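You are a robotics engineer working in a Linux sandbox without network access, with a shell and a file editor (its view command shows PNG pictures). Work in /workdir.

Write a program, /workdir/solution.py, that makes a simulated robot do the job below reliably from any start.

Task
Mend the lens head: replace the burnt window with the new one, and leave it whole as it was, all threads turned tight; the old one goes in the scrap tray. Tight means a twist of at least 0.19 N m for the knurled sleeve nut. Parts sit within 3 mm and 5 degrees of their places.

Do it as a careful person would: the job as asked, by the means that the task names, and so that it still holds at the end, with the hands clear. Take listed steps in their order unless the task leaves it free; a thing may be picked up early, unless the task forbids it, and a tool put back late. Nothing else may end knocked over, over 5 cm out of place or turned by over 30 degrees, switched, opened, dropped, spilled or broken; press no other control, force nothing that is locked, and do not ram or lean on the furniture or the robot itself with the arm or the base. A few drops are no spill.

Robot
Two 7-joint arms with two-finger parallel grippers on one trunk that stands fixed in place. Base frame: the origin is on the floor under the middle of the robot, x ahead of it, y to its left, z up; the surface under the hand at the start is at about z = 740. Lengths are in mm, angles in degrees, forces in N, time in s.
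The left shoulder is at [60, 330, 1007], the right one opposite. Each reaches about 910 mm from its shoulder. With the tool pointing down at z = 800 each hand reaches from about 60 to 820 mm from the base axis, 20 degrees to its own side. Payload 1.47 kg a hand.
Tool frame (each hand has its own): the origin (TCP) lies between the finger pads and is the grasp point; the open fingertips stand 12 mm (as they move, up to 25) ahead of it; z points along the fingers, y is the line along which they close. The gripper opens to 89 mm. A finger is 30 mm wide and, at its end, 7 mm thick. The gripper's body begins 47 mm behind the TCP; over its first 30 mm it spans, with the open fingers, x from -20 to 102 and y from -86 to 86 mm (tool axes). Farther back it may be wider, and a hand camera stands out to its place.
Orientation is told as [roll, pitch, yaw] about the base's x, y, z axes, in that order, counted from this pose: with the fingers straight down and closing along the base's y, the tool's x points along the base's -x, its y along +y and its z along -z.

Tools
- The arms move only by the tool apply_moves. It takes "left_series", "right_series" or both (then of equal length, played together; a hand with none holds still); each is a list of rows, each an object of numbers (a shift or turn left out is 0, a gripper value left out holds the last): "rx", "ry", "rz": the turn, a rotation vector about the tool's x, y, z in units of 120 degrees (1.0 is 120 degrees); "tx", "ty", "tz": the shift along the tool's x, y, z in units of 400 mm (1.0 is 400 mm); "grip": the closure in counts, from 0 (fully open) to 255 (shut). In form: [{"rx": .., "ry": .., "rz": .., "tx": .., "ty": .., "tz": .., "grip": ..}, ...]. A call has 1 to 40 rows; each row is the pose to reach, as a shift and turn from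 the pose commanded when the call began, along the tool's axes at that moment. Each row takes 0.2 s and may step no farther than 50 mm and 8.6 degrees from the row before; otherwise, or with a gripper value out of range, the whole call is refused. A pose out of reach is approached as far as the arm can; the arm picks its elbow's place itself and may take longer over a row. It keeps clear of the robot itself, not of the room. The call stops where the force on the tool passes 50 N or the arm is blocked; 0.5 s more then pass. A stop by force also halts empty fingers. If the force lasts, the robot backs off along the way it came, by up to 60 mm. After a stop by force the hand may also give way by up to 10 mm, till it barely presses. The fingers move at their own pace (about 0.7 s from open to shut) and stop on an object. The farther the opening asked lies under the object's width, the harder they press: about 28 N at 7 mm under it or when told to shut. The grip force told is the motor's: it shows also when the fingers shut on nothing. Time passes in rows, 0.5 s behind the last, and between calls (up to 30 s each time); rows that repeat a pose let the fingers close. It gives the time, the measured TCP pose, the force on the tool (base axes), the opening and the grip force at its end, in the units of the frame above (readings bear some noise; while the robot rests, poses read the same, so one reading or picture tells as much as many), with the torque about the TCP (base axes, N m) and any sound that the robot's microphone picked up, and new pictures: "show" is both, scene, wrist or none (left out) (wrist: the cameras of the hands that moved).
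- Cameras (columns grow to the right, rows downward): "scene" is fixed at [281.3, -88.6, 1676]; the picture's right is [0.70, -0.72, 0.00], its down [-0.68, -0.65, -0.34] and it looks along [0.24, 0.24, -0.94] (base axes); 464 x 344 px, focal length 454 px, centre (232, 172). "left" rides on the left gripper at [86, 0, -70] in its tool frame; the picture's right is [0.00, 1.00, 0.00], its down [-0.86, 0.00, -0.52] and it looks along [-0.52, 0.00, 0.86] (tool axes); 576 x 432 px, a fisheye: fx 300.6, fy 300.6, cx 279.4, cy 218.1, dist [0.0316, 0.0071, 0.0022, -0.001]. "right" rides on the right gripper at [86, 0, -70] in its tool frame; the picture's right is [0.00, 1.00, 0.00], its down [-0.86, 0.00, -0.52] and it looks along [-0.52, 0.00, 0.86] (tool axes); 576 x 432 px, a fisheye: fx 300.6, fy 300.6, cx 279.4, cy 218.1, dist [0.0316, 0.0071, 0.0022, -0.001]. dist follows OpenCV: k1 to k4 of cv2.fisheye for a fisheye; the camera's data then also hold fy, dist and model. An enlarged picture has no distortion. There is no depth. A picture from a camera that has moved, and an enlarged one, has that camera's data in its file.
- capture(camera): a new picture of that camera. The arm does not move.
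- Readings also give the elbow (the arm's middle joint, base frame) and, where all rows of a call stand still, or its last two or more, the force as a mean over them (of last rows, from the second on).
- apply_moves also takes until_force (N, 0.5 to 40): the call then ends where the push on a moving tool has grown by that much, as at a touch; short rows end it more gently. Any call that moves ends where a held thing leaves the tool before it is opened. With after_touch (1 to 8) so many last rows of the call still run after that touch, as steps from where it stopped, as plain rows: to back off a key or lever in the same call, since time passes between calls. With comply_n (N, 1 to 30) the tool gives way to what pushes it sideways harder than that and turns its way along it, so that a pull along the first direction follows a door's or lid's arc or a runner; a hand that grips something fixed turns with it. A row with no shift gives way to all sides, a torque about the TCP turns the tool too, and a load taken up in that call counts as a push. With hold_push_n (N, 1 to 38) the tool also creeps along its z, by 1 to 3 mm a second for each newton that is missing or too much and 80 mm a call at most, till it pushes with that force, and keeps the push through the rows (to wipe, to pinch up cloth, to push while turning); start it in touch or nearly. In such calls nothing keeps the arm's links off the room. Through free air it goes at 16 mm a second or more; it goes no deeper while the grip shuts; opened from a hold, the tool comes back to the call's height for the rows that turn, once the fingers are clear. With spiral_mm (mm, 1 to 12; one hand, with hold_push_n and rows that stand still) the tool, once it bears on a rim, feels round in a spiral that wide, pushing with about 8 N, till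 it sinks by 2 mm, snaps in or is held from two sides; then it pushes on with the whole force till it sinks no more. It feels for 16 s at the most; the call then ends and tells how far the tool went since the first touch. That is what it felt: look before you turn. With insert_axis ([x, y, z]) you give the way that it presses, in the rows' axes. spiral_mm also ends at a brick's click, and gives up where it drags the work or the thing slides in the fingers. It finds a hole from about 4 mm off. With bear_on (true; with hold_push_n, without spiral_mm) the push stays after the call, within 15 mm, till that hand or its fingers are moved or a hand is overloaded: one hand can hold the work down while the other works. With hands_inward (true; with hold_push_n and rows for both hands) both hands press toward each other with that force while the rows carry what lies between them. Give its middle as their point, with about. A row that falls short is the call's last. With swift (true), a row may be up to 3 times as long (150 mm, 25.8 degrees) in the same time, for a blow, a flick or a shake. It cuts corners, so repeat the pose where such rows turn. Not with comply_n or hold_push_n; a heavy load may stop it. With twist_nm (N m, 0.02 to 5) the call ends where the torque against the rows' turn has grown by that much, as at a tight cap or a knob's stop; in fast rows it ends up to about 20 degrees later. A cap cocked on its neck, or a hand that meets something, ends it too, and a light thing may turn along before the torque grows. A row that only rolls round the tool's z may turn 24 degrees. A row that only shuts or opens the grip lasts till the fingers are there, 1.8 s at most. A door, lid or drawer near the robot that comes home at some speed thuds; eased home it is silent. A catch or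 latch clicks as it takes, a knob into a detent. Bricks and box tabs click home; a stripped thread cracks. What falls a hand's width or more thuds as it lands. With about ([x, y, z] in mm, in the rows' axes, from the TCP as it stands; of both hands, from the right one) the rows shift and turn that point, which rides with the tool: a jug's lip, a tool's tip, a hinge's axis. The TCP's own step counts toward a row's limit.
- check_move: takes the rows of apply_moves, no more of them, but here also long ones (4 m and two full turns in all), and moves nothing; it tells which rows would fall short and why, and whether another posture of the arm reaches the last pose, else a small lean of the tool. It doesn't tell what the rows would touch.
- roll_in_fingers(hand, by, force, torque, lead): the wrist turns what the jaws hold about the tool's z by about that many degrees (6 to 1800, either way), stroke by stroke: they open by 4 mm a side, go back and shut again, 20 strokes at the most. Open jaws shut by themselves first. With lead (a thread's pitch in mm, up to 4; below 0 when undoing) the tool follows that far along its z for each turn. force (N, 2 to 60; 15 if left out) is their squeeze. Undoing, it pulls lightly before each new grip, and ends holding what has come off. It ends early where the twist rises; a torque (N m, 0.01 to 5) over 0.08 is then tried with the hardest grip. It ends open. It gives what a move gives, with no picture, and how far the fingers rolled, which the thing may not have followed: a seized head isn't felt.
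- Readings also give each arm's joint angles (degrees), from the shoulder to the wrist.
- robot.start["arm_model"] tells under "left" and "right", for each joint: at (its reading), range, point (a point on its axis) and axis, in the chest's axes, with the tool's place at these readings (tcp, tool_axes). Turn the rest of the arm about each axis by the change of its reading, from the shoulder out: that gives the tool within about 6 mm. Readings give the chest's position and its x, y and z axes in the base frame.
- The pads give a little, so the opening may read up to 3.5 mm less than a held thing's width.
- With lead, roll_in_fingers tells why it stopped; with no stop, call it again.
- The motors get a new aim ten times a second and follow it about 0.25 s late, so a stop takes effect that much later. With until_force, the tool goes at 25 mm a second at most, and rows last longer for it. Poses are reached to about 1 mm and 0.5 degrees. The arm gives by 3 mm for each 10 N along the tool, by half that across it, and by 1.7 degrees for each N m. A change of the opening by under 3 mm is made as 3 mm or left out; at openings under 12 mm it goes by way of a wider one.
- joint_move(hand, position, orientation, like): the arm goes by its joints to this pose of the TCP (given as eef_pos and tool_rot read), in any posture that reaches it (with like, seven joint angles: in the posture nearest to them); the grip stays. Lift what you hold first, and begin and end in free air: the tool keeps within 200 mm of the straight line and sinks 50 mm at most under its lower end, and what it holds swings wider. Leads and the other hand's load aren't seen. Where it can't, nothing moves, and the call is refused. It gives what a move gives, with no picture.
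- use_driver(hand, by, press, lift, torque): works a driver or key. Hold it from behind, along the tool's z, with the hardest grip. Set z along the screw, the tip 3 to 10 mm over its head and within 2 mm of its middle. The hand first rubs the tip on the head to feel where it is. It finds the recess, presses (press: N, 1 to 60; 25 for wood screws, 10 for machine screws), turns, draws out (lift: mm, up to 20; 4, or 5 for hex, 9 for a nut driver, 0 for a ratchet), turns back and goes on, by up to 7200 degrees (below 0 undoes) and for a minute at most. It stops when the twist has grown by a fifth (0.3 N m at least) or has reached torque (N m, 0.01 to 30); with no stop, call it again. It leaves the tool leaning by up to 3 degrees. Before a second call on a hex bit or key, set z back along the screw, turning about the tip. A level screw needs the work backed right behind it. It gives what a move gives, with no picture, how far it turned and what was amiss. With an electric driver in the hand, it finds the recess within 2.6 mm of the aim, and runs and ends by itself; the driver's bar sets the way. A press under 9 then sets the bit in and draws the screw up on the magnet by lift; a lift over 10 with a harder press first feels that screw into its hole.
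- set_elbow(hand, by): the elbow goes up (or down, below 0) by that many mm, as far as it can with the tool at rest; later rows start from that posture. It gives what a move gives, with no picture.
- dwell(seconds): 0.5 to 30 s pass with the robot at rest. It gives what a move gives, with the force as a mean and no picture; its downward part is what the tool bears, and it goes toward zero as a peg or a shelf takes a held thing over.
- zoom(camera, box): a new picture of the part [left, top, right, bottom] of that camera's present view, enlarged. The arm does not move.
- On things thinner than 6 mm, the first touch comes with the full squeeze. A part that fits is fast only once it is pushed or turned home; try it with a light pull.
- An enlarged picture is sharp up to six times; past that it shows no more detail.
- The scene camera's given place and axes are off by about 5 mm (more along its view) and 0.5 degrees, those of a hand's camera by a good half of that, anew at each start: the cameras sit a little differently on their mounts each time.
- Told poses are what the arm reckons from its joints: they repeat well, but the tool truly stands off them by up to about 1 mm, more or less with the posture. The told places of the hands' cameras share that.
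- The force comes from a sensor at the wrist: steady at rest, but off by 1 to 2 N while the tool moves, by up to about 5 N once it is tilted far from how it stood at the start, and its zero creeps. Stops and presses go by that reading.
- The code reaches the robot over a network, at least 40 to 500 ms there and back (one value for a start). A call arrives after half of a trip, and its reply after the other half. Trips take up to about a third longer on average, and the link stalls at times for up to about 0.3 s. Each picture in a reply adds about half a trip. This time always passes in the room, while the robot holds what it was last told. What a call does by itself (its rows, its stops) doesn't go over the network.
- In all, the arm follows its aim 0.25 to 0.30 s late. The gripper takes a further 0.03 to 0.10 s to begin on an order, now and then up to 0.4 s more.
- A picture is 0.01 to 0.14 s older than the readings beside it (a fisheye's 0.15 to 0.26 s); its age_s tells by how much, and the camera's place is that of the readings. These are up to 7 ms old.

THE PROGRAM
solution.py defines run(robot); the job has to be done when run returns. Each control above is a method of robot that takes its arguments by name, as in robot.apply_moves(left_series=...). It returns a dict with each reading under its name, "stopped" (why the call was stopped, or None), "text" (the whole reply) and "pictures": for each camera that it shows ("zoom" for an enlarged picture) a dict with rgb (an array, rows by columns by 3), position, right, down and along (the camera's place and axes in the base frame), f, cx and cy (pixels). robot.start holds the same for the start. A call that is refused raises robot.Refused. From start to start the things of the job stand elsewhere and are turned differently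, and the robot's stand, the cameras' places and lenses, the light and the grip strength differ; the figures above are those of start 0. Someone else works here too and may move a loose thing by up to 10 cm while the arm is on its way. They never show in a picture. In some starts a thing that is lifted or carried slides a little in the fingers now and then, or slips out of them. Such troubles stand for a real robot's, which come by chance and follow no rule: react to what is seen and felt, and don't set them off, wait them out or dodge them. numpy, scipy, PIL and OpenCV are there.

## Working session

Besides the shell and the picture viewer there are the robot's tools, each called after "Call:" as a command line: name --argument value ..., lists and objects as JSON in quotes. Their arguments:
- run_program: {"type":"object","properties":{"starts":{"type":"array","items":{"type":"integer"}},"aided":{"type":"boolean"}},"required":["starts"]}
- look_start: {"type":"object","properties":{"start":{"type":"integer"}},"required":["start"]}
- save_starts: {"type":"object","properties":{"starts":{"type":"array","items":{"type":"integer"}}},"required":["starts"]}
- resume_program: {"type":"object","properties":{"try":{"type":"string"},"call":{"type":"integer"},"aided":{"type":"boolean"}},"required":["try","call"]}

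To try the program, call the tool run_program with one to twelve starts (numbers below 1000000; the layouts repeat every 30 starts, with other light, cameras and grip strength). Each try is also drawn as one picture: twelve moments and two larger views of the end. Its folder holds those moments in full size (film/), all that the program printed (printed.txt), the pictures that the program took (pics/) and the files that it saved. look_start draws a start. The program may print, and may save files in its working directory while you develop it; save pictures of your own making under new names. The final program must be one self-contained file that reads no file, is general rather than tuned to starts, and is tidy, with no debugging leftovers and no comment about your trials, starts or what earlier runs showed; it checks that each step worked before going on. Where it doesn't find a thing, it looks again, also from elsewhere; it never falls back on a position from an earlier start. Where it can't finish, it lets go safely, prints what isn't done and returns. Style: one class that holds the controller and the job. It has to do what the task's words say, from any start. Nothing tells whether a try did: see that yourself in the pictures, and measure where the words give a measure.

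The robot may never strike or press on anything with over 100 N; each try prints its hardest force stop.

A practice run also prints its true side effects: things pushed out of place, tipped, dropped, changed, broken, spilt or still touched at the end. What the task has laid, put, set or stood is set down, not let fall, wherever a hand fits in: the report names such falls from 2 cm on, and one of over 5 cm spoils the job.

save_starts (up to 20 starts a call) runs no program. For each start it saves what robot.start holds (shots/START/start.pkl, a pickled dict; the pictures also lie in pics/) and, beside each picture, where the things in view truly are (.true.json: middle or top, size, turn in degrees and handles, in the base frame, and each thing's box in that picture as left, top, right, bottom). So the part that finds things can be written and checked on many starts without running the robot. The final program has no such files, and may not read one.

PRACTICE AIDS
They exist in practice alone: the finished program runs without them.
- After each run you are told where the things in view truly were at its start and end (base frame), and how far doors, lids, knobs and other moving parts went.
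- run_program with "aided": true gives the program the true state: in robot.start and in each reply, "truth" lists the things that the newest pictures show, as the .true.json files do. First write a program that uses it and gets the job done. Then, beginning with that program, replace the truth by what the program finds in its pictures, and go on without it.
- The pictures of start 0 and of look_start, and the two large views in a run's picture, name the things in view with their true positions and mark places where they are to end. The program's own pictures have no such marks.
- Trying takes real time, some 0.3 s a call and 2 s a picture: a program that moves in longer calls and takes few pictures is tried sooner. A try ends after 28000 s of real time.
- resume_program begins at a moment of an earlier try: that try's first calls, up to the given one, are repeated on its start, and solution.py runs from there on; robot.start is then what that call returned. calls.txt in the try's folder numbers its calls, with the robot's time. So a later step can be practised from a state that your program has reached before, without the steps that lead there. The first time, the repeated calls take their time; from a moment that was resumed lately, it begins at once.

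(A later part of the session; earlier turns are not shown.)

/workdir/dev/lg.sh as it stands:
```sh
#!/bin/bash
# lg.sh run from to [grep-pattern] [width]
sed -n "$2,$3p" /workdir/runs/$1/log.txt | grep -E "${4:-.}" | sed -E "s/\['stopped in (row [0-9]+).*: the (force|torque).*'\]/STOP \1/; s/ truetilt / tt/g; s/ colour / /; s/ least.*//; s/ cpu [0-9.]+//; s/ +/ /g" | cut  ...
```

```bash
cd /workdir; for s in 131 134 137; do n=$(grep -n "SINK ('ring'" runs/024_start$s/log.txt | cut -d: -f1); echo == $s $n; sh dev/lg.sh 024_start$s $n $((n+60)) '^ *#|PRINT|recognise|stack \(|truth|> fit|> put|> set_down' 210 | head -36; done
```

```text
== 131 321
 #172 242.4 r 1 g111 [518.2, -70.5, 875.6] [-0.2, 0.4, -59.9] F [0.3, 0.5, 0.4] Tz 0.0 gap 50.4 J7 -69.9 el 1247 ring [517 -70 847] t0; nozzle [517 -70 868] t0
 #173 244.0 r 1 g255 [518.2, -70.5, 875.6] [-0.2, 0.4, -59.9] F [0.6, 0.6, 0.3] Tz 0.0 gap 40.9 J7 -69.9 el 1247 
PRINT Taking stock again: sunk on purpose ('ring', 'nozzle')
 > set_down (right, [ 408. -168. 751.4], R(yaw -45 pitch 0.0))
 #176 246.8 r 2 [517.1, -70.3, 890.5] [-0.2, 0.4, -59.9] F [0.3, 0.7, -0.6] Tz 0.0 gap 40.9 J7 -71.4 el 1254 nozzle [516 -69 883] t0
 #177 249.0 r 8 [408.6, -166.8, 890.0] [-0.1, -0.3, -45.1] F [0.0, 0.7, -0.3] Tz 0.0 gap 40.9 J7 -88.9 el 1284 nozzle [ 408 -166 883] t1
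 #178 250.4 r 4 [409.4, -166.4, 829.4] [0.1, 0.3, -45.1] F [0.2, 0.0, -0.5] Tz 0.0 gap 40.9 J7 -95.3 el 1295 nozzle [ 408 -165 822] t0
 #179 252.4 r 7 [408.8, -166.7, 801.0] [0.1, 0.3, -45.2] F [0.2, 0.5, -0.7] Tz 0.01 gap 40.9 J7 -95.7 el 1292 nozzle [ 408 -166 794] t0
 #180 255.8 r 25 [409.5, -167.3, 777.2] [0.1, 0.3, -45.1] F [0.6, 0.6, 0.6] Tz 0.0 gap 40.9 J7 -88.9 el 1282 STOP row 14 nozzle [ 409 -167 770] t0
 #181 256.8 r 1 g94 [409.5, -167.3, 777.2] [0.0, 0.3, -45.1] F [0.8, 0.7, 0.6] Tz 0.0 gap 56.3 J7 -88.9 el 1282 
 #182 258.6 r 6 [409.5, -166.7, 840.1] [0.2, 0.2, -45.1] F [0.2, 0.5, 0.2] Tz 0.0 gap 56.3 J7 -95.9 el 1296 
 #183 259.9 r 3 [409.1, -167.0, 890.1] [0.2, 0.1, -45.1] F [1.0, 0.7, 0.3] Tz -0.01 gap 56.3 J7 -91.1 el 1287 
 #184 261.6 r 5 [516.2, -71.2, 945.9] [-0.1, -0.3, -45.0] F [0.1, 0.3, 0.2] Tz -0.01 gap 56.3 J7 -121.3 el 1266 
 recognise view40 <body [516.5 -71.7 751.6] tilt 0.0 hd 114 m 0.94 err [-0.5 -1.7 -0.4] tt0> True
 recognise view40 <new [516.4 -71.4 836.2] tilt 0.1 hd -53 m 0.88 err [-0.6 -1.5 11.2] tt0> False
 recognise view40 <new [516.6 -71.7 835.9] tilt 0.2 hd 135 m 0.89 err [-0.4 -1.6 10.9] tt0> False
 recognise view40 <new [516.5 -71.5 836.1] tilt 0.1 hd -87 m 0.88 err [-0.5 -1.5 11.1] tt0> False
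 recognise view40 <new [526.4 -81.2 846.4] tilt 72.7 hd 136 m 0.63 err [ 2.9 -5. 21.4] tt0> True
 stack ('body', 'neck') askew ('new',) head [516.5 -71.8 751.4] loose (<burnt [526.7 172.4 755.8] tilt 0.1 hd 97 m 0.91 err [-1.3 -1.6 -0.2] tt0>, <nut [399. -68.8 751.7] tilt 0.2 hd -171 m 0.81 err [-0. -1.8 -
 #186 265.5 r 6 [507.1, -72.4, 1021.9] [0.2, 0.4, -7.5] F [0.4, 0.4, 0.3] Tz 0.0 gap 56.3 J7 -152.2 el 1285 
 recognise view42 <nut [398.6 -69. 751.8] tilt 0.2 hd -136 m 0.93 err [-0.5 -2. -0.2] tt0> True
 recognise view43 <nozzle [ 407.5 -168.4 750.4] tilt 0.1 hd 10 m 0.91 err [-1.5 -1.4 -1.6] tt0> True
 recognise view43 <ring+nozzle [ 407.5 -168.4 738.4] tilt 0.1 hd 20 m 0.89 err [-109.5 -99.4 -99.6] tt0> True
 #191 271.0 r 6 [546.1, -242.1, 1020.9] [0.1, -0.3, -32.6] F [0.3, 0.2, 0.5] Tz 0.0 gap 56.3 J7 -143.7 el 1294 
 recognise view45 <ring [533. -21.1 774.2] tilt 179.9 hd -150 m 0.43 err [ 15.9 47.9 -63.8] tt0> True
 recognise view45 <ring [533.7 -29.3 767. ] tilt 85.7 hd 98 m 0.70 err [ 15.4 48.6 -71. ] tt0> True
 recognise view45 <ring [523.9 -41.4 790.9] tilt 90.2 hd 92 m 0.70 err [ 6.7 36.6 -47.1] tt0> True
 recognise view45 <ring+nozzle [532.3 -34.9 772.3] tilt 85.5 hd 99 m 0.20 err [ 13.9 42.9 -65.7] tt0> False
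 #195 283.0 r 8 [330.8, -380.6, 1062.1] [0.0, 0.0, -50.1] F [0.4, 0.3, 0.9] Tz -0.01 gap 56.3 J7 -105.9 el 1209 
 #196 285.9 l 10 [546.9, 98.3, 1021.8] [0.0, 0.2, 32.5] F [0.4, 0.2, 0.0] Tz 0.0 gap 56.0 J7 -124.7 el 1282 
== 134 332
 #175 281.1 r 1 g111 [468.4, -118.8, 877.1] [-0.2, -0.4, -60.0] F [0.4, -0.2, -0.1] Tz 0.0 gap 50.5 J7 -93.1 el 1294 ring [ 467 -120 847] t0; nozzle [ 467 -120 868] t0
 #176 282.8 r 1 g255 [468.3, -118.9, 877.0] [-0.3, -0.4, -60.0] F [0.5, -0.1, 0.0] Tz 0.0 gap 40.8 J7 -93.1 el 1294 
PRINT Taking stock again: sunk on purpose ('ring', 'nozzle')
 > set_down (right, [363. -24. 752.3], R(yaw -45 pitch 0.0))
 #179 286.0 r 2 [468.5, -119.1, 891.1] [-0.3, -0.4, -60.0] F [0.2, 0.0, -1.2] Tz -0.01 gap 40.8 J7 -92.9 el 1296 nozzle [ 468 -120 882] t0
 #180 288.3 r 8 [362.3, -25.8, 892.4] [0.1, 0.2, -45.2] F [0.3, -0.3, -1.2] Tz 0.0 gap 40.8 J7 -89.9 el 1302 nozzle [362 -26 883] t1
 #181 289.9 r 4 [362.2, -25.0, 829.7] [0.2, 0.2, -44.7] F [0.2, -0.2, -1.1] Tz 0.0 gap 40.8 J7 -90.4 el 1294 nozzle [362 -25 821] t1
 #182 292.0 r 7 [362.4, -25.4, 801.5] [0.3, 0.2, -44.7] F [0.3, -0.3, -1.3] Tz 0.0 gap 40.8 J7 -90.4 el 1289 nozzle [362 -26 793] t1
 #183 295.4 r 25 [362.3, -26.0, 779.2] [0.2, 0.2, -44.7] F [0.4, -0.1, 0.0] Tz 0.0 gap 40.8 J7 -91.8 el 1282 STOP row 13 nozzle [362 -26 770] t0
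 #184 296.5 r 1 g94 [362.3, -26.0, 779.2] [0.2, 0.2, -44.7] F [0.3, -0.2, -0.1] Tz 0.0 gap 56.5 J7 -91.8 el 1282 
 #185 298.4 r 6 [362.6, -25.7, 841.3] [0.3, 0.2, -44.7] F [0.1, -0.1, -0.3] Tz -0.01 gap 56.5 J7 -90.7 el 1296 
 #186 299.7 r 3 [362.2, -25.3, 892.4] [0.1, -0.1, -44.7] F [0.1, -0.3, -0.6] Tz -0.01 gap 56.5 J7 -89.8 el 1302 
 #187 301.4 r 5 [469.5, -118.0, 947.3] [-0.2, 0.2, -45.2] F [0.3, -0.3, -0.3] Tz -0.01 gap 56.5 J7 -107.5 el 1300 
 recognise view43 <body [ 469.3 -117.6 751.5] tilt 0.0 hd 146 m 0.94 err [ 2.3 1.4 -0.5] tt0> True
 recognise view43 <new [ 468.7 -117.5 837. ] tilt 0.1 hd -91 m 0.90 err [ 1.7 2.5 12. ] tt0> False
 recognise view43 <new [ 469.3 -118. 836.3] tilt 1.2 hd 151 m 0.90 err [ 2.1 2.1 11.3] tt0> False
 recognise view43 <new [ 468.7 -117.5 837.1] tilt 0.1 hd -85 m 0.90 err [ 1.7 2.5 12.1] tt0> False
 recognise view43 <new [ 466.7 -114.6 843. ] tilt 101.7 hd -49 m 0.59 err [ 5.8 -1.6 18. ] tt0> False
 recognise view43 <neck [ 471.2 -120.9 811.4] tilt 0.0 hd 68 m 0.59> False
 recognise view43 <neck [ 469. -117.3 835.1] tilt 1.1 hd -175 m 0.89> False
PRINT Taking stock again: what sits on the head is not to be made out
 #190 307.9 r 2 [468.7, -118.0, 952.2] [-0.1, 0.1, -45.1] F [0.4, -0.4, -0.1] Tz -0.01 gap 56.5 J7 -107.4 el 1300 
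 #191 309.1 r 1 g54 [468.7, -118.0, 952.2] [-0.1, 0.1, -45.1] F [0.3, -0.4, -0.1] Tz -0.01 gap 70.5 J7 -107.4 el 1300 
 #192 310.8 r 5 [469.2, -117.6, 947.3] [0.1, 0.1, -75.1] F [0.2, -0.2, -0.4] Tz 0.0 gap 70.5 J7 -77.5 el 1300 
 recognise view44 <body [ 469. -117.2 753.1] tilt 0.0 hd -144 m 0.92 err [2. 1.8 1.1] tt0> True
 recognise view44 <new [ 469.1 -116.3 830. ] tilt 0.0 hd 152 m 0.71 err [2.1 3.7 5. ] tt0> False
 recognise view44 <new [ 469.2 -118.1 836.6] tilt 0.3 hd 129 m 0.89 err [ 2.1 1.9 11.6] tt0> False
 recognise view44 <new [ 469.1 -118. 836.8] tilt 0.1 hd 104 m 0.89 err [ 2.1 2. 11.8] tt0> False
 recognise view44 <new [ 468.2 -113.4 846.1] tilt 101.8 hd -76 m 0.59 err [ 3.4 -2.4 21.1] tt0> False
 recognise view44 <neck [ 469.4 -120.2 814.7] tilt 0.0 hd -55 m 0.62> False
 recognise view44 <neck [ 469.1 -117.6 834.4] tilt 0.5 hd -101 m 0.86> False
PRINT Taking stock again: what sits on the head is not to be made out
 #195 317.4 r 2 [469.3, -117.5, 952.3] [0.1, 0.2, -75.1] F [0.0, -0.2, -0.5] Tz -0.01 gap 70.5 J7 -77.5 el 1301 
 #196 318.7 r 3 [469.2, -117.6, 952.3] [0.1, 0.0, -29.6] F [0.1, -0.2, -0.2] Tz 0.0 gap 70.5 J7 -122.9 el 1301 
 #197 319.8 r 2 [469.1, -117.7, 947.8] [0.1, 0.0, -30.2] F [0.0, 0.0, -0.1] Tz 0.0 gap 70.5 J7 -122.4 el 1300 
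 recognise view45 <body [ 469.3 -117.6 752.7] tilt 0.0 hd -113 m 0.93 err [2.3 1.4 0.7] tt0> True
== 137 321
 #171 242.8 r 1 g111 [465.8, 80.4, 874.5] [-0.2, 0.1, -60.2] F [-0.1, 0.0, -0.2] Tz 0.0 gap 50.4 J7 -69.6 el 1246 ring [467 81 847] t0; nozzle [468 81 868] t0
 #172 243.8 r 1 g255 [465.9, 80.5, 874.5] [-0.2, 0.1, -60.2] F [-0.1, -0.2, 0.1] Tz 0.01 gap 40.9 J7 -69.6 el 1246 nozzle [466 80 868] t0
PRINT Taking stock again: sunk on purpose ('ring', 'nozzle')
 > set_down (right, [462. -60. 750.9], R(yaw -15 pitch 0.0))
 #175 246.5 r 2 [465.9, 80.6, 889.7] [-0.2, 0.1, -60.2] F [-0.1, 0.0, -1.2] Tz 0.0 gap 40.9 J7 -69.9 el 1249 nozzle [466 80 883] t0
 #176 247.7 r 3 [465.5, 80.9, 889.4] [0.0, 0.1, -14.9] F [0.1, -0.4, -1.4] Tz 0.0 gap 40.9 J7 -112.4 el 1247 
 #177 249.9 r 8 [461.4, -59.7, 889.8] [0.0, 0.1, -15.0] F [0.0, -0.1, -1.1] Tz 0.01 gap 40.9 J7 -128.2 el 1289 nozzle [462 -60 882] t0
 #178 251.3 r 4 [462.3, -57.9, 828.4] [0.0, 0.1, -15.0] F [-0.1, -0.2, -1.1] Tz -0.01 gap 40.9 J7 -125.4 el 1277 nozzle [463 -58 820] t0
 #179 253.3 r 7 [462.3, -59.1, 800.8] [0.0, 0.1, -15.0] F [-0.2, -0.1, -0.9] Tz 0.0 gap 40.9 J7 -124.1 el 1268 nozzle [463 -59 793] t0
 #180 256.7 r 25 [462.3, -58.9, 778.1] [0.0, 0.1, -15.0] F [-0.3, 0.1, 0.5] Tz 0.0 gap 40.9 J7 -122.7 el 1261 STOP row 14 nozzle [463 -59 770] t0
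 #181 257.6 r 1 g94 [462.3, -58.9, 778.1] [0.0, 0.1, -15.0] F [-0.2, 0.1, 0.1] Tz 0.0 gap 56.3 J7 -122.7 el 1261 
 #182 259.4 r 6 [461.2, -58.7, 840.0] [0.0, 0.1, -15.0] F [-0.2, 0.1, -0.1] Tz -0.01 gap 56.3 J7 -125.9 el 1280 
 #183 260.6 r 3 [460.9, -58.1, 889.9] [0.0, 0.1, -15.0] F [-0.3, -0.1, -0.3] Tz 0.0 gap 56.3 J7 -127.9 el 1289 
 #184 262.2 r 5 [464.9, 78.7, 945.3] [-0.1, -0.2, -44.9] F [-0.1, -0.2, 0.0] Tz 0.0 gap 56.3 J7 -83.7 el 1257 
 recognise view41 <body [465.4 80.9 751.6] tilt 0.0 hd 178 m 0.91 err [-1.6 0.9 -0.4] tt0> True
 recognise view41 <new [465.3 81. 835.9] tilt 0.0 hd 52 m 0.83 err [-1.7 -0. 10.9] tt0> False
 recognise view41 <new [465.6 80.7 835.4] tilt 0.6 hd 135 m 0.83 err [-1.4 -0.3 10.4] tt0> False
 recognise view41 <new [465.4 80.9 835.8] tilt 0.2 hd 95 m 0.83 err [-1.7 -0.1 10.8] tt0> False
 recognise view41 <new [485.3 67.6 829.9] tilt 73.6 hd 145 m 0.57 err [10.8 -8.2 4.9] tt0> True
 recognise view41 <neck [467.6 79. 812.4] tilt 0.0 hd 37 m 0.48> False
 recognise view41 <neck [467.7 78.2 828.3] tilt 7.8 hd 104 m 0.74> False
PRINT Taking stock again: what sits on the head is not to be made out
 #187 267.2 r 2 [465.5, 78.6, 950.9] [0.0, -0.1, -44.8] F [-0.3, 0.1, -0.4] Tz -0.01 gap 56.3 J7 -83.9 el 1259 
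 #188 268.2 r 1 g54 [465.5, 78.6, 950.8] [0.0, -0.1, -44.8] F [-0.4, 0.1, -0.2] Tz 0.0 gap 70.3 J7 -83.9 el 1259 
 #189 269.8 r 5 [465.1, 80.9, 946.0] [-0.1, -0.2, -75.2] F [-0.3, -0.3, -0.5] Tz 0.01 gap 70.3 J7 -54.4 el 1258 
 recognise view42 <body [465.3 79.7 750.9] tilt 0.0 hd 8 m 0.92 err [-1.7 -0.3 -1.1] tt0> True
 recognise view42 <new [465.1 79.9 835.4] tilt 0.0 hd -38 m 0.82 err [-1.9 -1.1 10.4] tt0> False
 recognise view42 <new [465.3 79.4 834.9] tilt 0.8 hd 107 m 0.82 err [-1.8 -1.5 9.9] tt0> False
 recognise view42 <new [465.2 79.7 835.1] tilt 0.3 hd 93 m 0.82 err [-1.8 -1.3 10.1] tt0> False
 recognise view42 <new [472.9 62.8 837.7] tilt 72.9 hd 116 m 0.54 err [ 1.9 -10.1 12.7] tt0> True
 recognise view42 <neck [467.1 77.5 812.4] tilt 0.0 hd -113 m 0.50> False
 recognise view42 <neck [465.6 75.3 826.5] tilt 8.3 hd 98 m 0.74> False
PRINT Taking stock again: what sits on the head is not to be made out
 #192 275.4 r 2 [465.5, 81.3, 950.5] [-0.1, -0.2, -75.1] F [-0.1, -0.1, -0.2] Tz 0.0 gap 70.3 J7 -54.5 el 1258 
 #193 276.6 r 3 [465.4, 80.9, 950.8] [0.0, -0.2, -30.1] F [-0.4, 0.0, -0.3] Tz 0.0 gap 70.3 J7 -97.7 el 1258 
 #194 277.6 r 2 [465.8, 79.7, 945.7] [0.0, -0.2, -30.0] F [-0.6, 0.0, -0.3] Tz 0.0 gap 70.3 J7 -97.7 el 1256 
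```

```bash
cd /workdir; for s in 136 139; do echo == $s; grep -E "nut \[[ 0-9.-]+\] t[0-9]|DRAG|DROP|PRINT" runs/024_start$s/log.txt | grep -v "recognise" | sed -E "s/ +/ /g; s/\[[-0-9., ]+\] F \[[^]]*\] Tz [-0-9.]+//; s/J7 [-0-9.]+ el [0-9]+//" | cut -c1-170 | head -48; done
```

```text
== 136
 #32 55.8 r 14 [515.4, -69.8, 853.7]  gap 52.4  nut [517 -70 842] t0
 #42 79.8 r 14 [516.2, -69.9, 855.4]  gap 52.0  nut [517 -70 844] t0
 #50 100.7 r 14 [516.1, -70.3, 858.1]  gap 52.4  nut [517 -70 847] t0
 #51 107.0 r 27 [515.7, -70.5, 935.0]  gap 52.4  nut [516 -70 923] t0
 #52 108.2 r 2 [515.3, -70.8, 949.7]  gap 52.4  nut [516 -71 938] t0
 #53 109.9 r 4 [468.9, -41.1, 930.6]  gap 52.4  nut [470 -41 919] t0
 DROP <nut [468.9 -41.2 892.8] tilt 0.3 hd 17 m 0.00>
 #54 111.4 r 1 g0 [469.1, -41.2, 930.6]  gap 88.8  nut [388 -88 779] t90
PRINT Taking stock again: dropped on purpose 1
 truth: nut [ 431 -846 36] t90
 #56 114.6 r 3 [469.0, -41.7, 951.0]  gap 88.8  nut [ 530 -1284 27] t90
 #57 115.9 r 1 g54 [469.0, -41.7, 950.9]  gap 69.6  nut [ 628 -1542 27] t90
 #58 118.1 r 7 [515.9, -70.8, 946.7]  gap 69.6  nut [ 766 -1906 27] t90
 truth: nut [ 781 -1945 27] t90
 #60 124.4 r 7 [505.6, -72.6, 1020.9]  gap 69.6  nut [ 896 -2247 27] t90
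 DROP <ring+nozzle [479.2 -19.9 902.5] tilt 0.2 hd -56 m 0.00>
PRINT Taking stock again: dropped on purpose 2
 DRAG <new [ 520.8 -190.1 750.5] tilt 0.3 hd -4 m 0.93 err [-1.2 -2.1 -1.5] truetilt 0>
PRINT Taking stock again: dragged ('new',)
 DRAG <ring+nozzle [470.5 -22.7 766.6] tilt 0.3 hd 2 m 0.94 err [-2.4 -1.7 -1.4] truetilt 0>
PRINT Taking stock again: dragged ('ring', 'nozzle')
 DRAG <nozzle [389.7 -80.6 766.6] tilt 10.2 hd 45 m 0.00>
PRINT Taking stock again: dragged ('nozzle',)
PRINT Taking stock again: the sleeve nut is not to be found
PRINT Taking stock again: the sleeve nut is not to be found
 DRAG <nut [438.7 363.8 760.5] tilt 34.7 hd 90 m 0.75 err [-457.4 2625.3 754.4] truetilt 90>
PRINT Taking stock again: dragged ('nut',)
PRINT Taking stock again: the sleeve nut is not to be found
PRINT Taking stock again: the sleeve nut is not to be found
PRINT Taking stock again: the sleeve nut is not to be found
PRINT Taking stock again: the sleeve nut is not to be found
 PRINT Not done: the head is not whole; the sleeve nut is not tightened on the new window
== 139
 #33 50.3 r 14 [415.8, -69.9, 854.4]  gap 52.1  nut [417 -70 842] t0
 #42 71.2 r 14 [415.4, -70.0, 856.9]  gap 52.1  nut [417 -70 844] t0
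 #50 90.8 r 14 [416.0, -70.1, 858.7]  gap 52.4  nut [417 -70 846] t0
 #51 96.8 r 27 [416.0, -70.0, 936.1]  gap 52.1  nut [417 -70 924] t0
 #52 97.9 r 2 [415.6, -69.5, 950.6]  gap 52.1  nut [416 -69 938] t0
 #53 99.3 r 4 [371.6, -104.8, 929.6]  gap 52.1  nut [ 373 -105 917] t0
 DROP <nut [ 371.6 -104.8 891.5] tilt 0.0 hd -116 m 0.00>
 #54 100.6 r 1 g0 [371.7, -104.7, 929.7]  gap 88.9  nut [ 149 -219 767] t92
PRINT Taking stock again: dropped on purpose 1
 truth: nut [ 151 -217 766] t90
 DROP <ring+nozzle [369.9 -38.5 901.7] tilt 0.1 hd 13 m 0.00>
PRINT Taking stock again: dropped on purpose 2
 DRAG <new [ 417.5 -367.9 751.3] tilt 0.1 hd 125 m 0.84 err [-0.5 -0.9 -0.7] truetilt 0>
PRINT Taking stock again: dragged ('new',)
 DRAG <ring+nozzle [370.8 -37.6 767.6] tilt 0.1 hd 45 m 0.94 err [ 0.8 -0.6 -0.4] truetilt 0>
PRINT Taking stock again: dragged ('ring', 'nozzle')
 DRAG <ring [366.5 -28. 765.6] tilt 48.1 hd -180 m 0.82 err [ 0.8 -0. -1.4] truetilt 48>
PRINT Taking stock again: dragged ('ring',)
PRINT Taking stock again: the right hand does not reach its pose
 DRAG <nozzle [ 296.2 -158.8 751.2] tilt 0.2 hd 117 m 0.92 err [ 0.2 0.3 -0.8] truetilt 0>
PRINT Taking stock again: dragged ('nozzle',)
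PRINT Taking stock again: the sleeve nut is not to be found
PRINT Taking stock again: the sleeve nut is not to be found
 DRAG <nut [218.7 200.8 763.8] tilt 51.2 hd 180 m 0.91 err [ 47.8 417.8 13.8] truetilt 90>
PRINT Taking stock again: dragged ('nut',)
PRINT Taking stock again: the sleeve nut is not to be found
PRINT Taking stock again: the sleeve nut is not where it was
PRINT Taking stock again: the sleeve nut is not to be found
PRINT Taking stock again: the sleeve nut is not to be found
PRINT Taking stock again: the sleeve nut is not to be found
PRINT Taking stock again: the sleeve nut is not where it was
PRINT Taking stock again: the sleeve nut is not to be found
 #1327 3058.9 r 6 [329.9, -380.1, 1061.4]  gap 69.5  nut [ 149 -217 766] t90
PRINT Taking stock again: the sleeve nut is not to be found
PRINT Taking stock again: the sleeve nut is not to be found
PRINT Taking stock again: the sleeve nut is not where it was
PRINT Taking stock again: the sleeve nut is not to be found
 PRINT Not done: the head is not whole; the sleeve nut is not tightened on the new window
```

```bash
cd /workdir; for s in 129 132 135 138; do echo == $s; grep -A14 "BIAS" runs/024_start$s/log.txt | grep -E "BIAS|STOP|stopped|spiral|felt|lower_onto_head  =|sank|feel" | sed -E "s/\['stopped in (row [0-9]+)[^']*: the (force|torque)[^']*'\]/STOP \1/; s/ +/ /g; s/J7 [-0-9.]+ el [0-9]+//" | cut -c1-420; done
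```

```text
== 129
 BIAS [-1.5 1.3 0. ]
 BIAS [ 2.6 -2. 0. ]
 BIAS [ 0.5 -3. 0. ]
== 132
 BIAS [1.9 2.4 0. ]
 BIAS [-0.1 -3.3 0. ]
 #166 274.4 r 7 [569.3, -17.1, 872.5] [-0.3, -0.1, -30.0] F [0.3, -0.5, -1.0] Tz 0.0 gap 40.9  STOP row 5 ring [569 -17 853] t0; nozzle [569 -17 874] t0
 #167 279.0 r 2 [568.5, -19.5, 866.6] [0.0, 0.2, -30.0] F [-0.4, -0.4, -0.5] Tz 0.0 gap 40.9  ['the right tool went since the first touch: [-0.8, -2.3, -6.0]', 'stopped in row 2 (right hand): it sank and bears again, or is held from two sides; the commanded pose is now the measured one'] ring [568 -19 847] t0; nozzle [568 -19 868] t0
 < lower_onto_head = True cpu 1.0
 BIAS [ 1.4 -2.3 0. ]
 #188 315.0 r 31 [568.1, -19.6, 859.9] [-0.2, 0.3, -30.0] F [-0.4, -0.4, -0.6] Tz -0.05 gap 53.2  STOP row 30 nut [568 -20 846] t0
 < lower_onto_head = True cpu 0.9
== 135
 BIAS [-2. -0.6 0. ]
 BIAS [ 2.8 -2. 0. ]
 BIAS [0.3 1.8 0. ]
 #178 274.8 r 7 [515.8, -21.2, 867.5] [0.4, -5.7, -30.3] F [-0.1, 0.0, -1.2] Tz -0.01 gap 40.7  STOP row 6 new [517 -21 836] t3; ring [517 -22 850] t1; nozzle [517 -22 871] t1
 BIAS [ 2.1 -1.4 0. ]
 BIAS [ 1.8 -2. 0. ]
 #210 339.8 r 31 [518.7, -21.2, 862.9] [-0.1, 0.2, -30.1] F [-0.8, 1.4, -0.4] Tz -0.01 gap 51.9  STOP row 30 nozzle [519 -21 868] t0; nut [519 -21 849] t1
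 < lower_onto_head = True cpu 1.0
== 138
 BIAS [-2.8 -1.4 0. ]
 #137 196.2 r 7 [415.9, 30.5, 855.1] [0.1, -0.3, -29.9] F [1.0, -1.0, 0.4] Tz 0.0 gap 40.9  STOP row 5 new [416 31 838] t1
 #138 203.2 r 2 [416.5, 29.2, 851.0] [0.2, 0.4, -29.7] F [1.0, 0.2, 0.6] Tz 0.0 gap 40.9  ['the right tool went since the first touch: [0.1, -1.5, -3.8]', 'stopped in row 2 (right hand): it sank and bears again, or is held from two sides; the commanded pose is now the measured one'] new [417 30 835] t1
 < lower_onto_head = True cpu 2.9
 BIAS [-3.1 -1.2 0. ]
 BIAS [ 1.8 -2. 0. ]
 BIAS [-1.1 -1.5 0. ]
 #199 282.3 r 31 [416.1, 30.4, 896.8] [-0.2, 0.1, -29.9] F [0.7, -0.3, -0.8] Tz -0.01 gap 52.1  STOP row 15 nut [416 31 885] t1
 BIAS [2.5 1.4 0. ]
 BIAS [-1.3 1.6 0. ]
 BIAS [0. 0. 0.]
 BIAS [-0. -0. 0.]
 #268 381.8 r 31 [416.9, 29.9, 858.6] [0.0, 0.1, -59.9] F [0.0, -0.4, 0.1] Tz -0.02 gap 53.5  STOP row 30 nut [417 30 846] t0
 < lower_onto_head = True cpu 2.8
```

```bash
cd /workdir; n=$(grep -n "BIAS" runs/024_start135/log.txt | sed -n 2p | cut -d: -f1); sed -n "$n,$((n+48))p" runs/024_start135/log.txt | sed -E "s/\['stopped in (row [0-9]+)[^']*: the (force|torque)[^']*'\]/STOP \1/; s/ +/ /g; s/J7 [-0-9.]+ el [0-9]+//; s/ least.*//" | cut -c1-300; grep -n "recognise.*<nut.* m 0.\(7[0-9]\|[89]\)" runs/024_start136/log.txt runs/024_start139/log.txt | awk -F: '$2>200' | cut -c1-150 | head -30
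```

```text
 BIAS [ 2.8 -2. 0. ]
 > lower_onto_head (right)
 #159 244.1 r 6 [408.3, -115.7, 890.3] [-0.1, 0.4, -29.7] F [-0.3, -0.4, -1.0] Tz -0.01 gap 40.7  ring [ 408 -115 872] t0; nozzle [ 408 -115 893] t0
 #160 246.4 r 8 [517.1, -21.0, 889.6] [0.3, 0.6, -30.1] F [-0.1, -0.4, -1.0] Tz -0.01 gap 40.7  ring [517 -21 872] t1; nozzle [517 -21 893] t1
 #161 247.6 r 2 [517.0, -21.0, 882.0] [-0.1, 0.9, -30.2] F [-0.4, -0.2, -0.9] Tz 0.0 gap 40.7  ring [517 -21 864] t1; nozzle [517 -21 885] t1
 > check_load (right)
 recognise view40 <ring+nozzle [516.7 -20.3 854.2] tilt 0.3 hd 15 m 0.77 err [-0.3 0.7 -0.8] truetilt 1> colour True
 load [ 0.2 0.5 27.8] [0.7 0.1]
 recognise view41 <body+neck+new [517.2 -20.6 751.2] tilt 0.5 hd 124 m 0.77 err [ 0.1 -0.3 -0.8] truetilt 0> colour True
 #164 250.2 r 2 [520.7, -21.0, 882.8] [0.3, 0.6, -29.7] F [-0.4, -0.1, -1.2] Tz 0.0 gap 40.7  ring [521 -21 865] t1; nozzle [521 -21 886] t1
 > check_load (right)
 recognise view42 <ring+nozzle [520.4 -20.2 854.7] tilt 0.1 hd -133 m 0.76 err [-0.6 0.7 -1.3] truetilt 1> colour True
 load [ 0.3 0.4 28.1] [0.6 0.2]
 recognise view43 <body+neck+new [517.3 -20.7 750.8] tilt 1.0 hd 126 m 0.83 err [ 0. -0.3 -1.2] truetilt 0> colour True
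 #167 252.7 r 2 [521.3, -20.8, 875.1] [0.3, 1.3, -30.1] F [-0.2, -0.2, -1.0] Tz 0.0 gap 40.7  ring [521 -20 858] t1; nozzle [521 -21 879] t1
 #168 254.2 r 7 [521.5, -21.1, 870.6] [0.2, 1.3, -30.1] F [-0.2, -0.3, 0.6] Tz 0.0 gap 40.7  STOP row 4 ring [521 -21 853] t1; nozzle [521 -21 874] t1
 #169 265.4 r 2 [518.3, -22.6, 866.9] [1.0, 1.3, -30.1] F [-0.3, 0.5, 0.6] Tz 0.0 gap 40.7  ['the right tool went since the first touch: [-3.2, -1.5, -3.6]', 'stopped in row 2 (right hand): it sank and bears again, or is held from two sides; the commanded pose is now the measured one'] ring [518 -22
 #170 266.7 r 3 [521.4, -21.1, 875.5] [1.0, 1.3, -30.0] F [-0.2, -0.2, -1.1] Tz 0.0 gap 40.7  ring [521 -20 858] t8; nozzle [523 -22 879] t8
 < lower_onto_head = False cpu 2.0
 BIAS [0.3 1.8 0. ]
 > lower_onto_head (right)
 #171 267.8 r 2 [521.2, -20.9, 882.9] [0.0, 0.2, -30.1] F [-0.3, -0.3, -1.1] Tz -0.01 gap 40.7  ring [521 -21 866] t7; nozzle [523 -22 886] t7
 > check_load (right)
 recognise view44 <ring+nozzle [519.7 -19.6 855.6] tilt 6.3 hd -29 m 0.77 err [-0.5 0.9 -1.5] truetilt 7> colour True
 load [ 1.9 0.3 27.3] [-6.1 0.1]
 recognise view45 <body+neck+new [517.5 -20.4 751.2] tilt 0.8 hd 162 m 0.83 err [ 0.2 -0.3 -0.8] truetilt 0> colour True
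 #174 270.4 r 2 [514.4, -21.9, 881.5] [-0.1, -6.3, -29.7] F [-0.6, -0.3, -1.0] Tz -0.01 gap 40.7  ring [516 -22 864] t0; nozzle [516 -22 885] t0
 > check_load (right)
 recognise view46 <ring+nozzle [516.1 -22.6 854.1] tilt 0.3 hd 57 m 0.78 err [-0.9 0.5 -0.9] truetilt 0> colour True
 load [ 1.2 0.3 27.5] [-6.3 0.2]
 recognise view47 <body+neck+new [517.6 -20.5 751.2] tilt 0.7 hd 151 m 0.80 err [ 0.3 -0.4 -0.8] truetilt 0> colour True
 #177 273.0 r 2 [516.0, -21.8, 874.6] [0.3, -5.9, -30.3] F [-0.2, -0.4, -0.9] Tz 0.0 gap 40.7  ring [518 -23 857] t1; nozzle [517 -23 878] t1
 #178 274.8 r 7 [515.8, -21.2, 867.5] [0.4, -5.7, -30.3] F [-0.1, 0.0, -1.2] Tz -0.01 gap 40.7  STOP row 6 new [517 -21 836] t3; ring [517 -22 850] t1; nozzle [517 -22 871] t1
 #179 292.3 r 2 [516.3, -18.5, 864.2] [-0.3, -6.3, -29.9] F [-3.1, -0.7, 5.8] Tz -0.01 gap 40.7  ['the right tool went since the first touch: [0.2, 1.8, -0.5]'] new [518 -20 834] t0; ring [518 -19 847] t0; nozzle [518 -19 868] t0
 < lower_onto_head = True cpu 1.9
 > let_go (right)
 #180 294.3 r 1 g95 [516.2, -18.5, 864.2] [-0.4, -6.3, -30.0] F [-0.3, -0.2, 0.1] Tz -0.01 gap 55.2  
 #181 296.2 r 6 [516.9, -19.4, 922.8] [-0.4, -6.3, -30.0] F [-0.3, -0.3, 0.2] Tz 0.0 gap 55.2  
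 > inspect (right)
 #182 297.4 r 2 [518.2, -20.7, 946.1] [0.0, 0.0, -29.9] F [-0.3, -0.1, 0.2] Tz 0.0 gap 55.2  
 recognise view48 <body [517.7 -21.5 748.2] tilt 0.0 hd 39 m 0.98 err [ 0.7 -1.5 -3.8] truetilt 0> colour True
 recognise view48 <nozzle [517.3 -19.3 848.6] tilt 0.4 hd 82 m 0.87 err [ 0.3 -0.2 -1.4] truetilt 0> colour True
 recognise view48 <nozzle [517.3 -19.4 848.6] tilt 0.5 hd 87 m 0.87 err [ 0.3 -0.2 -1.4] truetilt 0> colour True
 < uppermost (view48) = <nozzle [517.3 -19.3 848.6] tilt 0.4 hd 82 m 0.87 err [ 0.3 -0.2 -1.4] truetilt 0> cpu 0.7
 stack ('body', 'neck', 'new', 'ring', 'nozzle') askew None head [516.9 -21. 751.2] loose (<nut [408.6 -16.6 752.6] tilt 0.5 hd 104 m 0.74 err [-0.4 0.6 0.6] truetilt 0>, <burnt [528. 224.2 756.4] tilt 0.4 hd -92 m 0.92 err [-0. -0.8 0.4] truetilt 0>) plate 90
> fit_on (nut)
 > make_room (<nut [408.6 -16.6 752.6] tilt 0.5 hd 104 m 0.74 err [-0.4 0.6 0.6] truetilt 0>)
 < reaches (right, [408.6 -16.4 790.7], R(yaw -30 pitch 0.0)) = True cpu 0.0
 < plan_grasp (right, <nut [408.6 -16.6 752.6] tilt 0.5 hd 104 m 0.74 err [-0.4 0.6 0.6] truetilt 0>) = grasp(yaw -30 pitch 0->0 end False depth 12 open 70 cost 4) cpu 0.6
runs/024_start136/log.txt:215:        recognise view41 <nut [332.6 268.6 782.2] tilt 51.3 hd -180 m 0.85 err [-583.3 2515.6  771.1] truetilt 90> colou
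runs/024_start136/log.txt:744:        recognise view156 <nut [439.1 361.  761.4] tilt 34.8 hd 90 m 0.74 err [-457.  2622.6  755.4] truetilt 90> colour
runs/024_start136/log.txt:1006:        recognise view213 <nut [297.6 168.9 737.1] tilt 73.4 hd -180 m 0.71 err [-622.8 2415.9  717.4] truetilt 90> col
runs/024_start136/log.txt:1224:        recognise view257 <nut [330.5 265.7 779.5] tilt 51.4 hd -180 m 0.84 err [-585.4 2512.7  768.5] truetilt 90> col
runs/024_start136/log.txt:1265:        recognise view268 <nut [300.  142.4 745. ] tilt 70.4 hd -180 m 0.70 err [-620.  2389.3  726.5] truetilt 90> col
runs/024_start136/log.txt:1266:        recognise view268 <nut [294.7 135.  729.9] tilt 70.4 hd -180 m 0.70 err [-625.4 2381.9  711.4] truetilt 90> col
runs/024_start136/log.txt:1674:        recognise view360 <nut [438.7 363.8 760.5] tilt 34.7 hd 90 m 0.75 err [-457.4 2625.3  754.4] truetilt 90> colou
runs/024_start136/log.txt:1856:        recognise view406 <nut [298.2 169.2 739.6] tilt 73.3 hd -180 m 0.70 err [-622.3 2416.2  719.9] truetilt 90> col
runs/024_start136/log.txt:2006:        recognise view443 <nut [332.3 238.6 781.6] tilt 51.4 hd -180 m 0.83 err [-583.6 2485.5  770.5] truetilt 90> col
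runs/024_start136/log.txt:2055:        recognise view456 <nut [302.9 142.5 751.8] tilt 70.2 hd -180 m 0.71 err [-617.1 2389.4  733.5] truetilt 90> col
runs/024_start136/log.txt:2321:        recognise view518 <nut [925.  124.8 781.3] tilt 73.5 hd 104 m 0.76 err [  23.2 2395.5  761.5] truetilt 90> colo
runs/024_start136/log.txt:2422:        recognise view546 <nut [470.9 359.2 763.8] tilt 34.8 hd 90 m 0.70 err [-425.2 2620.7  757.8] truetilt 90> colou
runs/024_start136/log.txt:2474:        recognise view560 <nut [529.6 195.  766.7] tilt 97.4 hd -180 m 0.74 err [-391.7 2441.9  736.4] truetilt 90> col
runs/024_start136/log.txt:2477:        recognise view561 <nut [526.3 154.8 797.8] tilt 97.1 hd -178 m 0.75 err [-395.  2400.8  767.6] truetilt 90> col
runs/024_start139/log.txt:236:        recognise view45 <nut [216.6 209.2 761.7] tilt 51.3 hd 180 m 0.92 err [ 45.7 426.2  11.7] truetilt 90> colour Tr
runs/024_start139/log.txt:743:        recognise view156 <nut [425.7 187.7 800. ] tilt 97.0 hd 180 m 0.73 err [249.4 404.7  30.9] truetilt 90> colour F
runs/024_start139/log.txt:750:        recognise view158 <nut [426.  155.1 802.3] tilt 95.5 hd -179 m 0.70 err [249.6 371.9  33.8] truetilt 90> colour 
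runs/024_start139/log.txt:1205:        recognise view253 <nut [221.9 201.7 767.9] tilt 51.3 hd 180 m 0.91 err [ 51.  418.8  17.9] truetilt 90> colour 
runs/024_start139/log.txt:2098:        recognise view434 <nut [768.9 125.  764.7] tilt 103.4 hd -68 m 0.71 err [627.4 319.1  -7.3] truetilt 90> colour
runs/024_start139/log.txt:2188:        recognise view458 <nut [218.7 200.8 763.8] tilt 51.2 hd 180 m 0.91 err [ 47.8 417.8  13.8] truetilt 90> colour 
runs/024_start139/log.txt:2746:        recognise view592 <nut [763.8 121.4 770.8] tilt 106.0 hd -70 m 0.79 err [622.2 315.3  -2.2] truetilt 90> colour
runs/024_start139/log.txt:2834:        recognise view616 <nut [232.5 186.8 781.1] tilt 51.4 hd -180 m 0.92 err [ 62.6 403.8  31. ] truetilt 90> colour
runs/024_start139/log.txt:2881:        recognise view628 <nut [431.  197.  761.2] tilt 99.0 hd -180 m 0.71 err [255.8 414.   -8.8] truetilt 90> colour
runs/024_start139/log.txt:2885:        recognise view629 <nut [613.3 358.3 797.4] tilt 54.3 hd 90 m 0.88 err [463.2 596.   46.3] truetilt 90> colour T
runs/024_start139/log.txt:3451:        recognise view764 <nut [764.  121.3 770.7] tilt 106.1 hd -70 m 0.78 err [622.5 315.3  -2.4] truetilt 90> colour
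runs/024_start139/log.txt:3549:        recognise view790 <nut [235.4 201.3 784.4] tilt 51.1 hd 180 m 0.89 err [ 65.5 418.3  34.5] truetilt 90> colour 
runs/024_start139/log.txt:3590:        recognise view801 <nut [631.2 376.1 773. ] tilt 54.3 hd 90 m 0.85 err [482.1 613.8  21.9] truetilt 90> colour T
runs/024_start139/log.txt:3878:        recognise view869 <nut [530.8 391.  764.6] tilt 58.1 hd 0 m 0.70 err [403.5 607.   12.1] truetilt 90> colour Tr
```

```bash
cd /workdir; ls; ls dev; wc -l dev/mender.py; ls runs | tail -30
```

```text
dev
pics
runs
shots
solution.py
start0
aided.py
base.py
build.sh
c1.py
c2.py
c3.py
core0.py
ed.py
exp1.py
hough.py
lg.sh
mender.py
mender_v1.py
mender_v2.py
mender_v3.py
mender_v4.py
mender_v5.py
mender_v6.py
mont.py
o2.py
off.py
old_aided_solution.py
refine.py
refine2.py
s1.py
scen.py
scen2.py
scen3.py
scen4.py
scen5.py
scen6.py
scen7.py
show.py
t1.py
t10.py
t11.py
t12.py
t13.py
t2.py
t3.py
t4.py
t5.py
t6.py
t7.py
t8.py
t9.py
tight.sh
u1.py
vis.py
wrap.py
xb.sh
z1.py
z2.py
1411 dev/mender.py
022_start106
022_start107
022_start96
022_start97
022_start98
022_start99
023_start105
023_start120
023_start121
023_start122
023_start123
023_start124
023_start125
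023_start126
023_start127
023_start128
023_start77
023_start91
024_start129
024_start130
024_start131
024_start132
024_start133
024_start134
024_start135
024_start136
024_start137
024_start138
024_start139
024_start151
```

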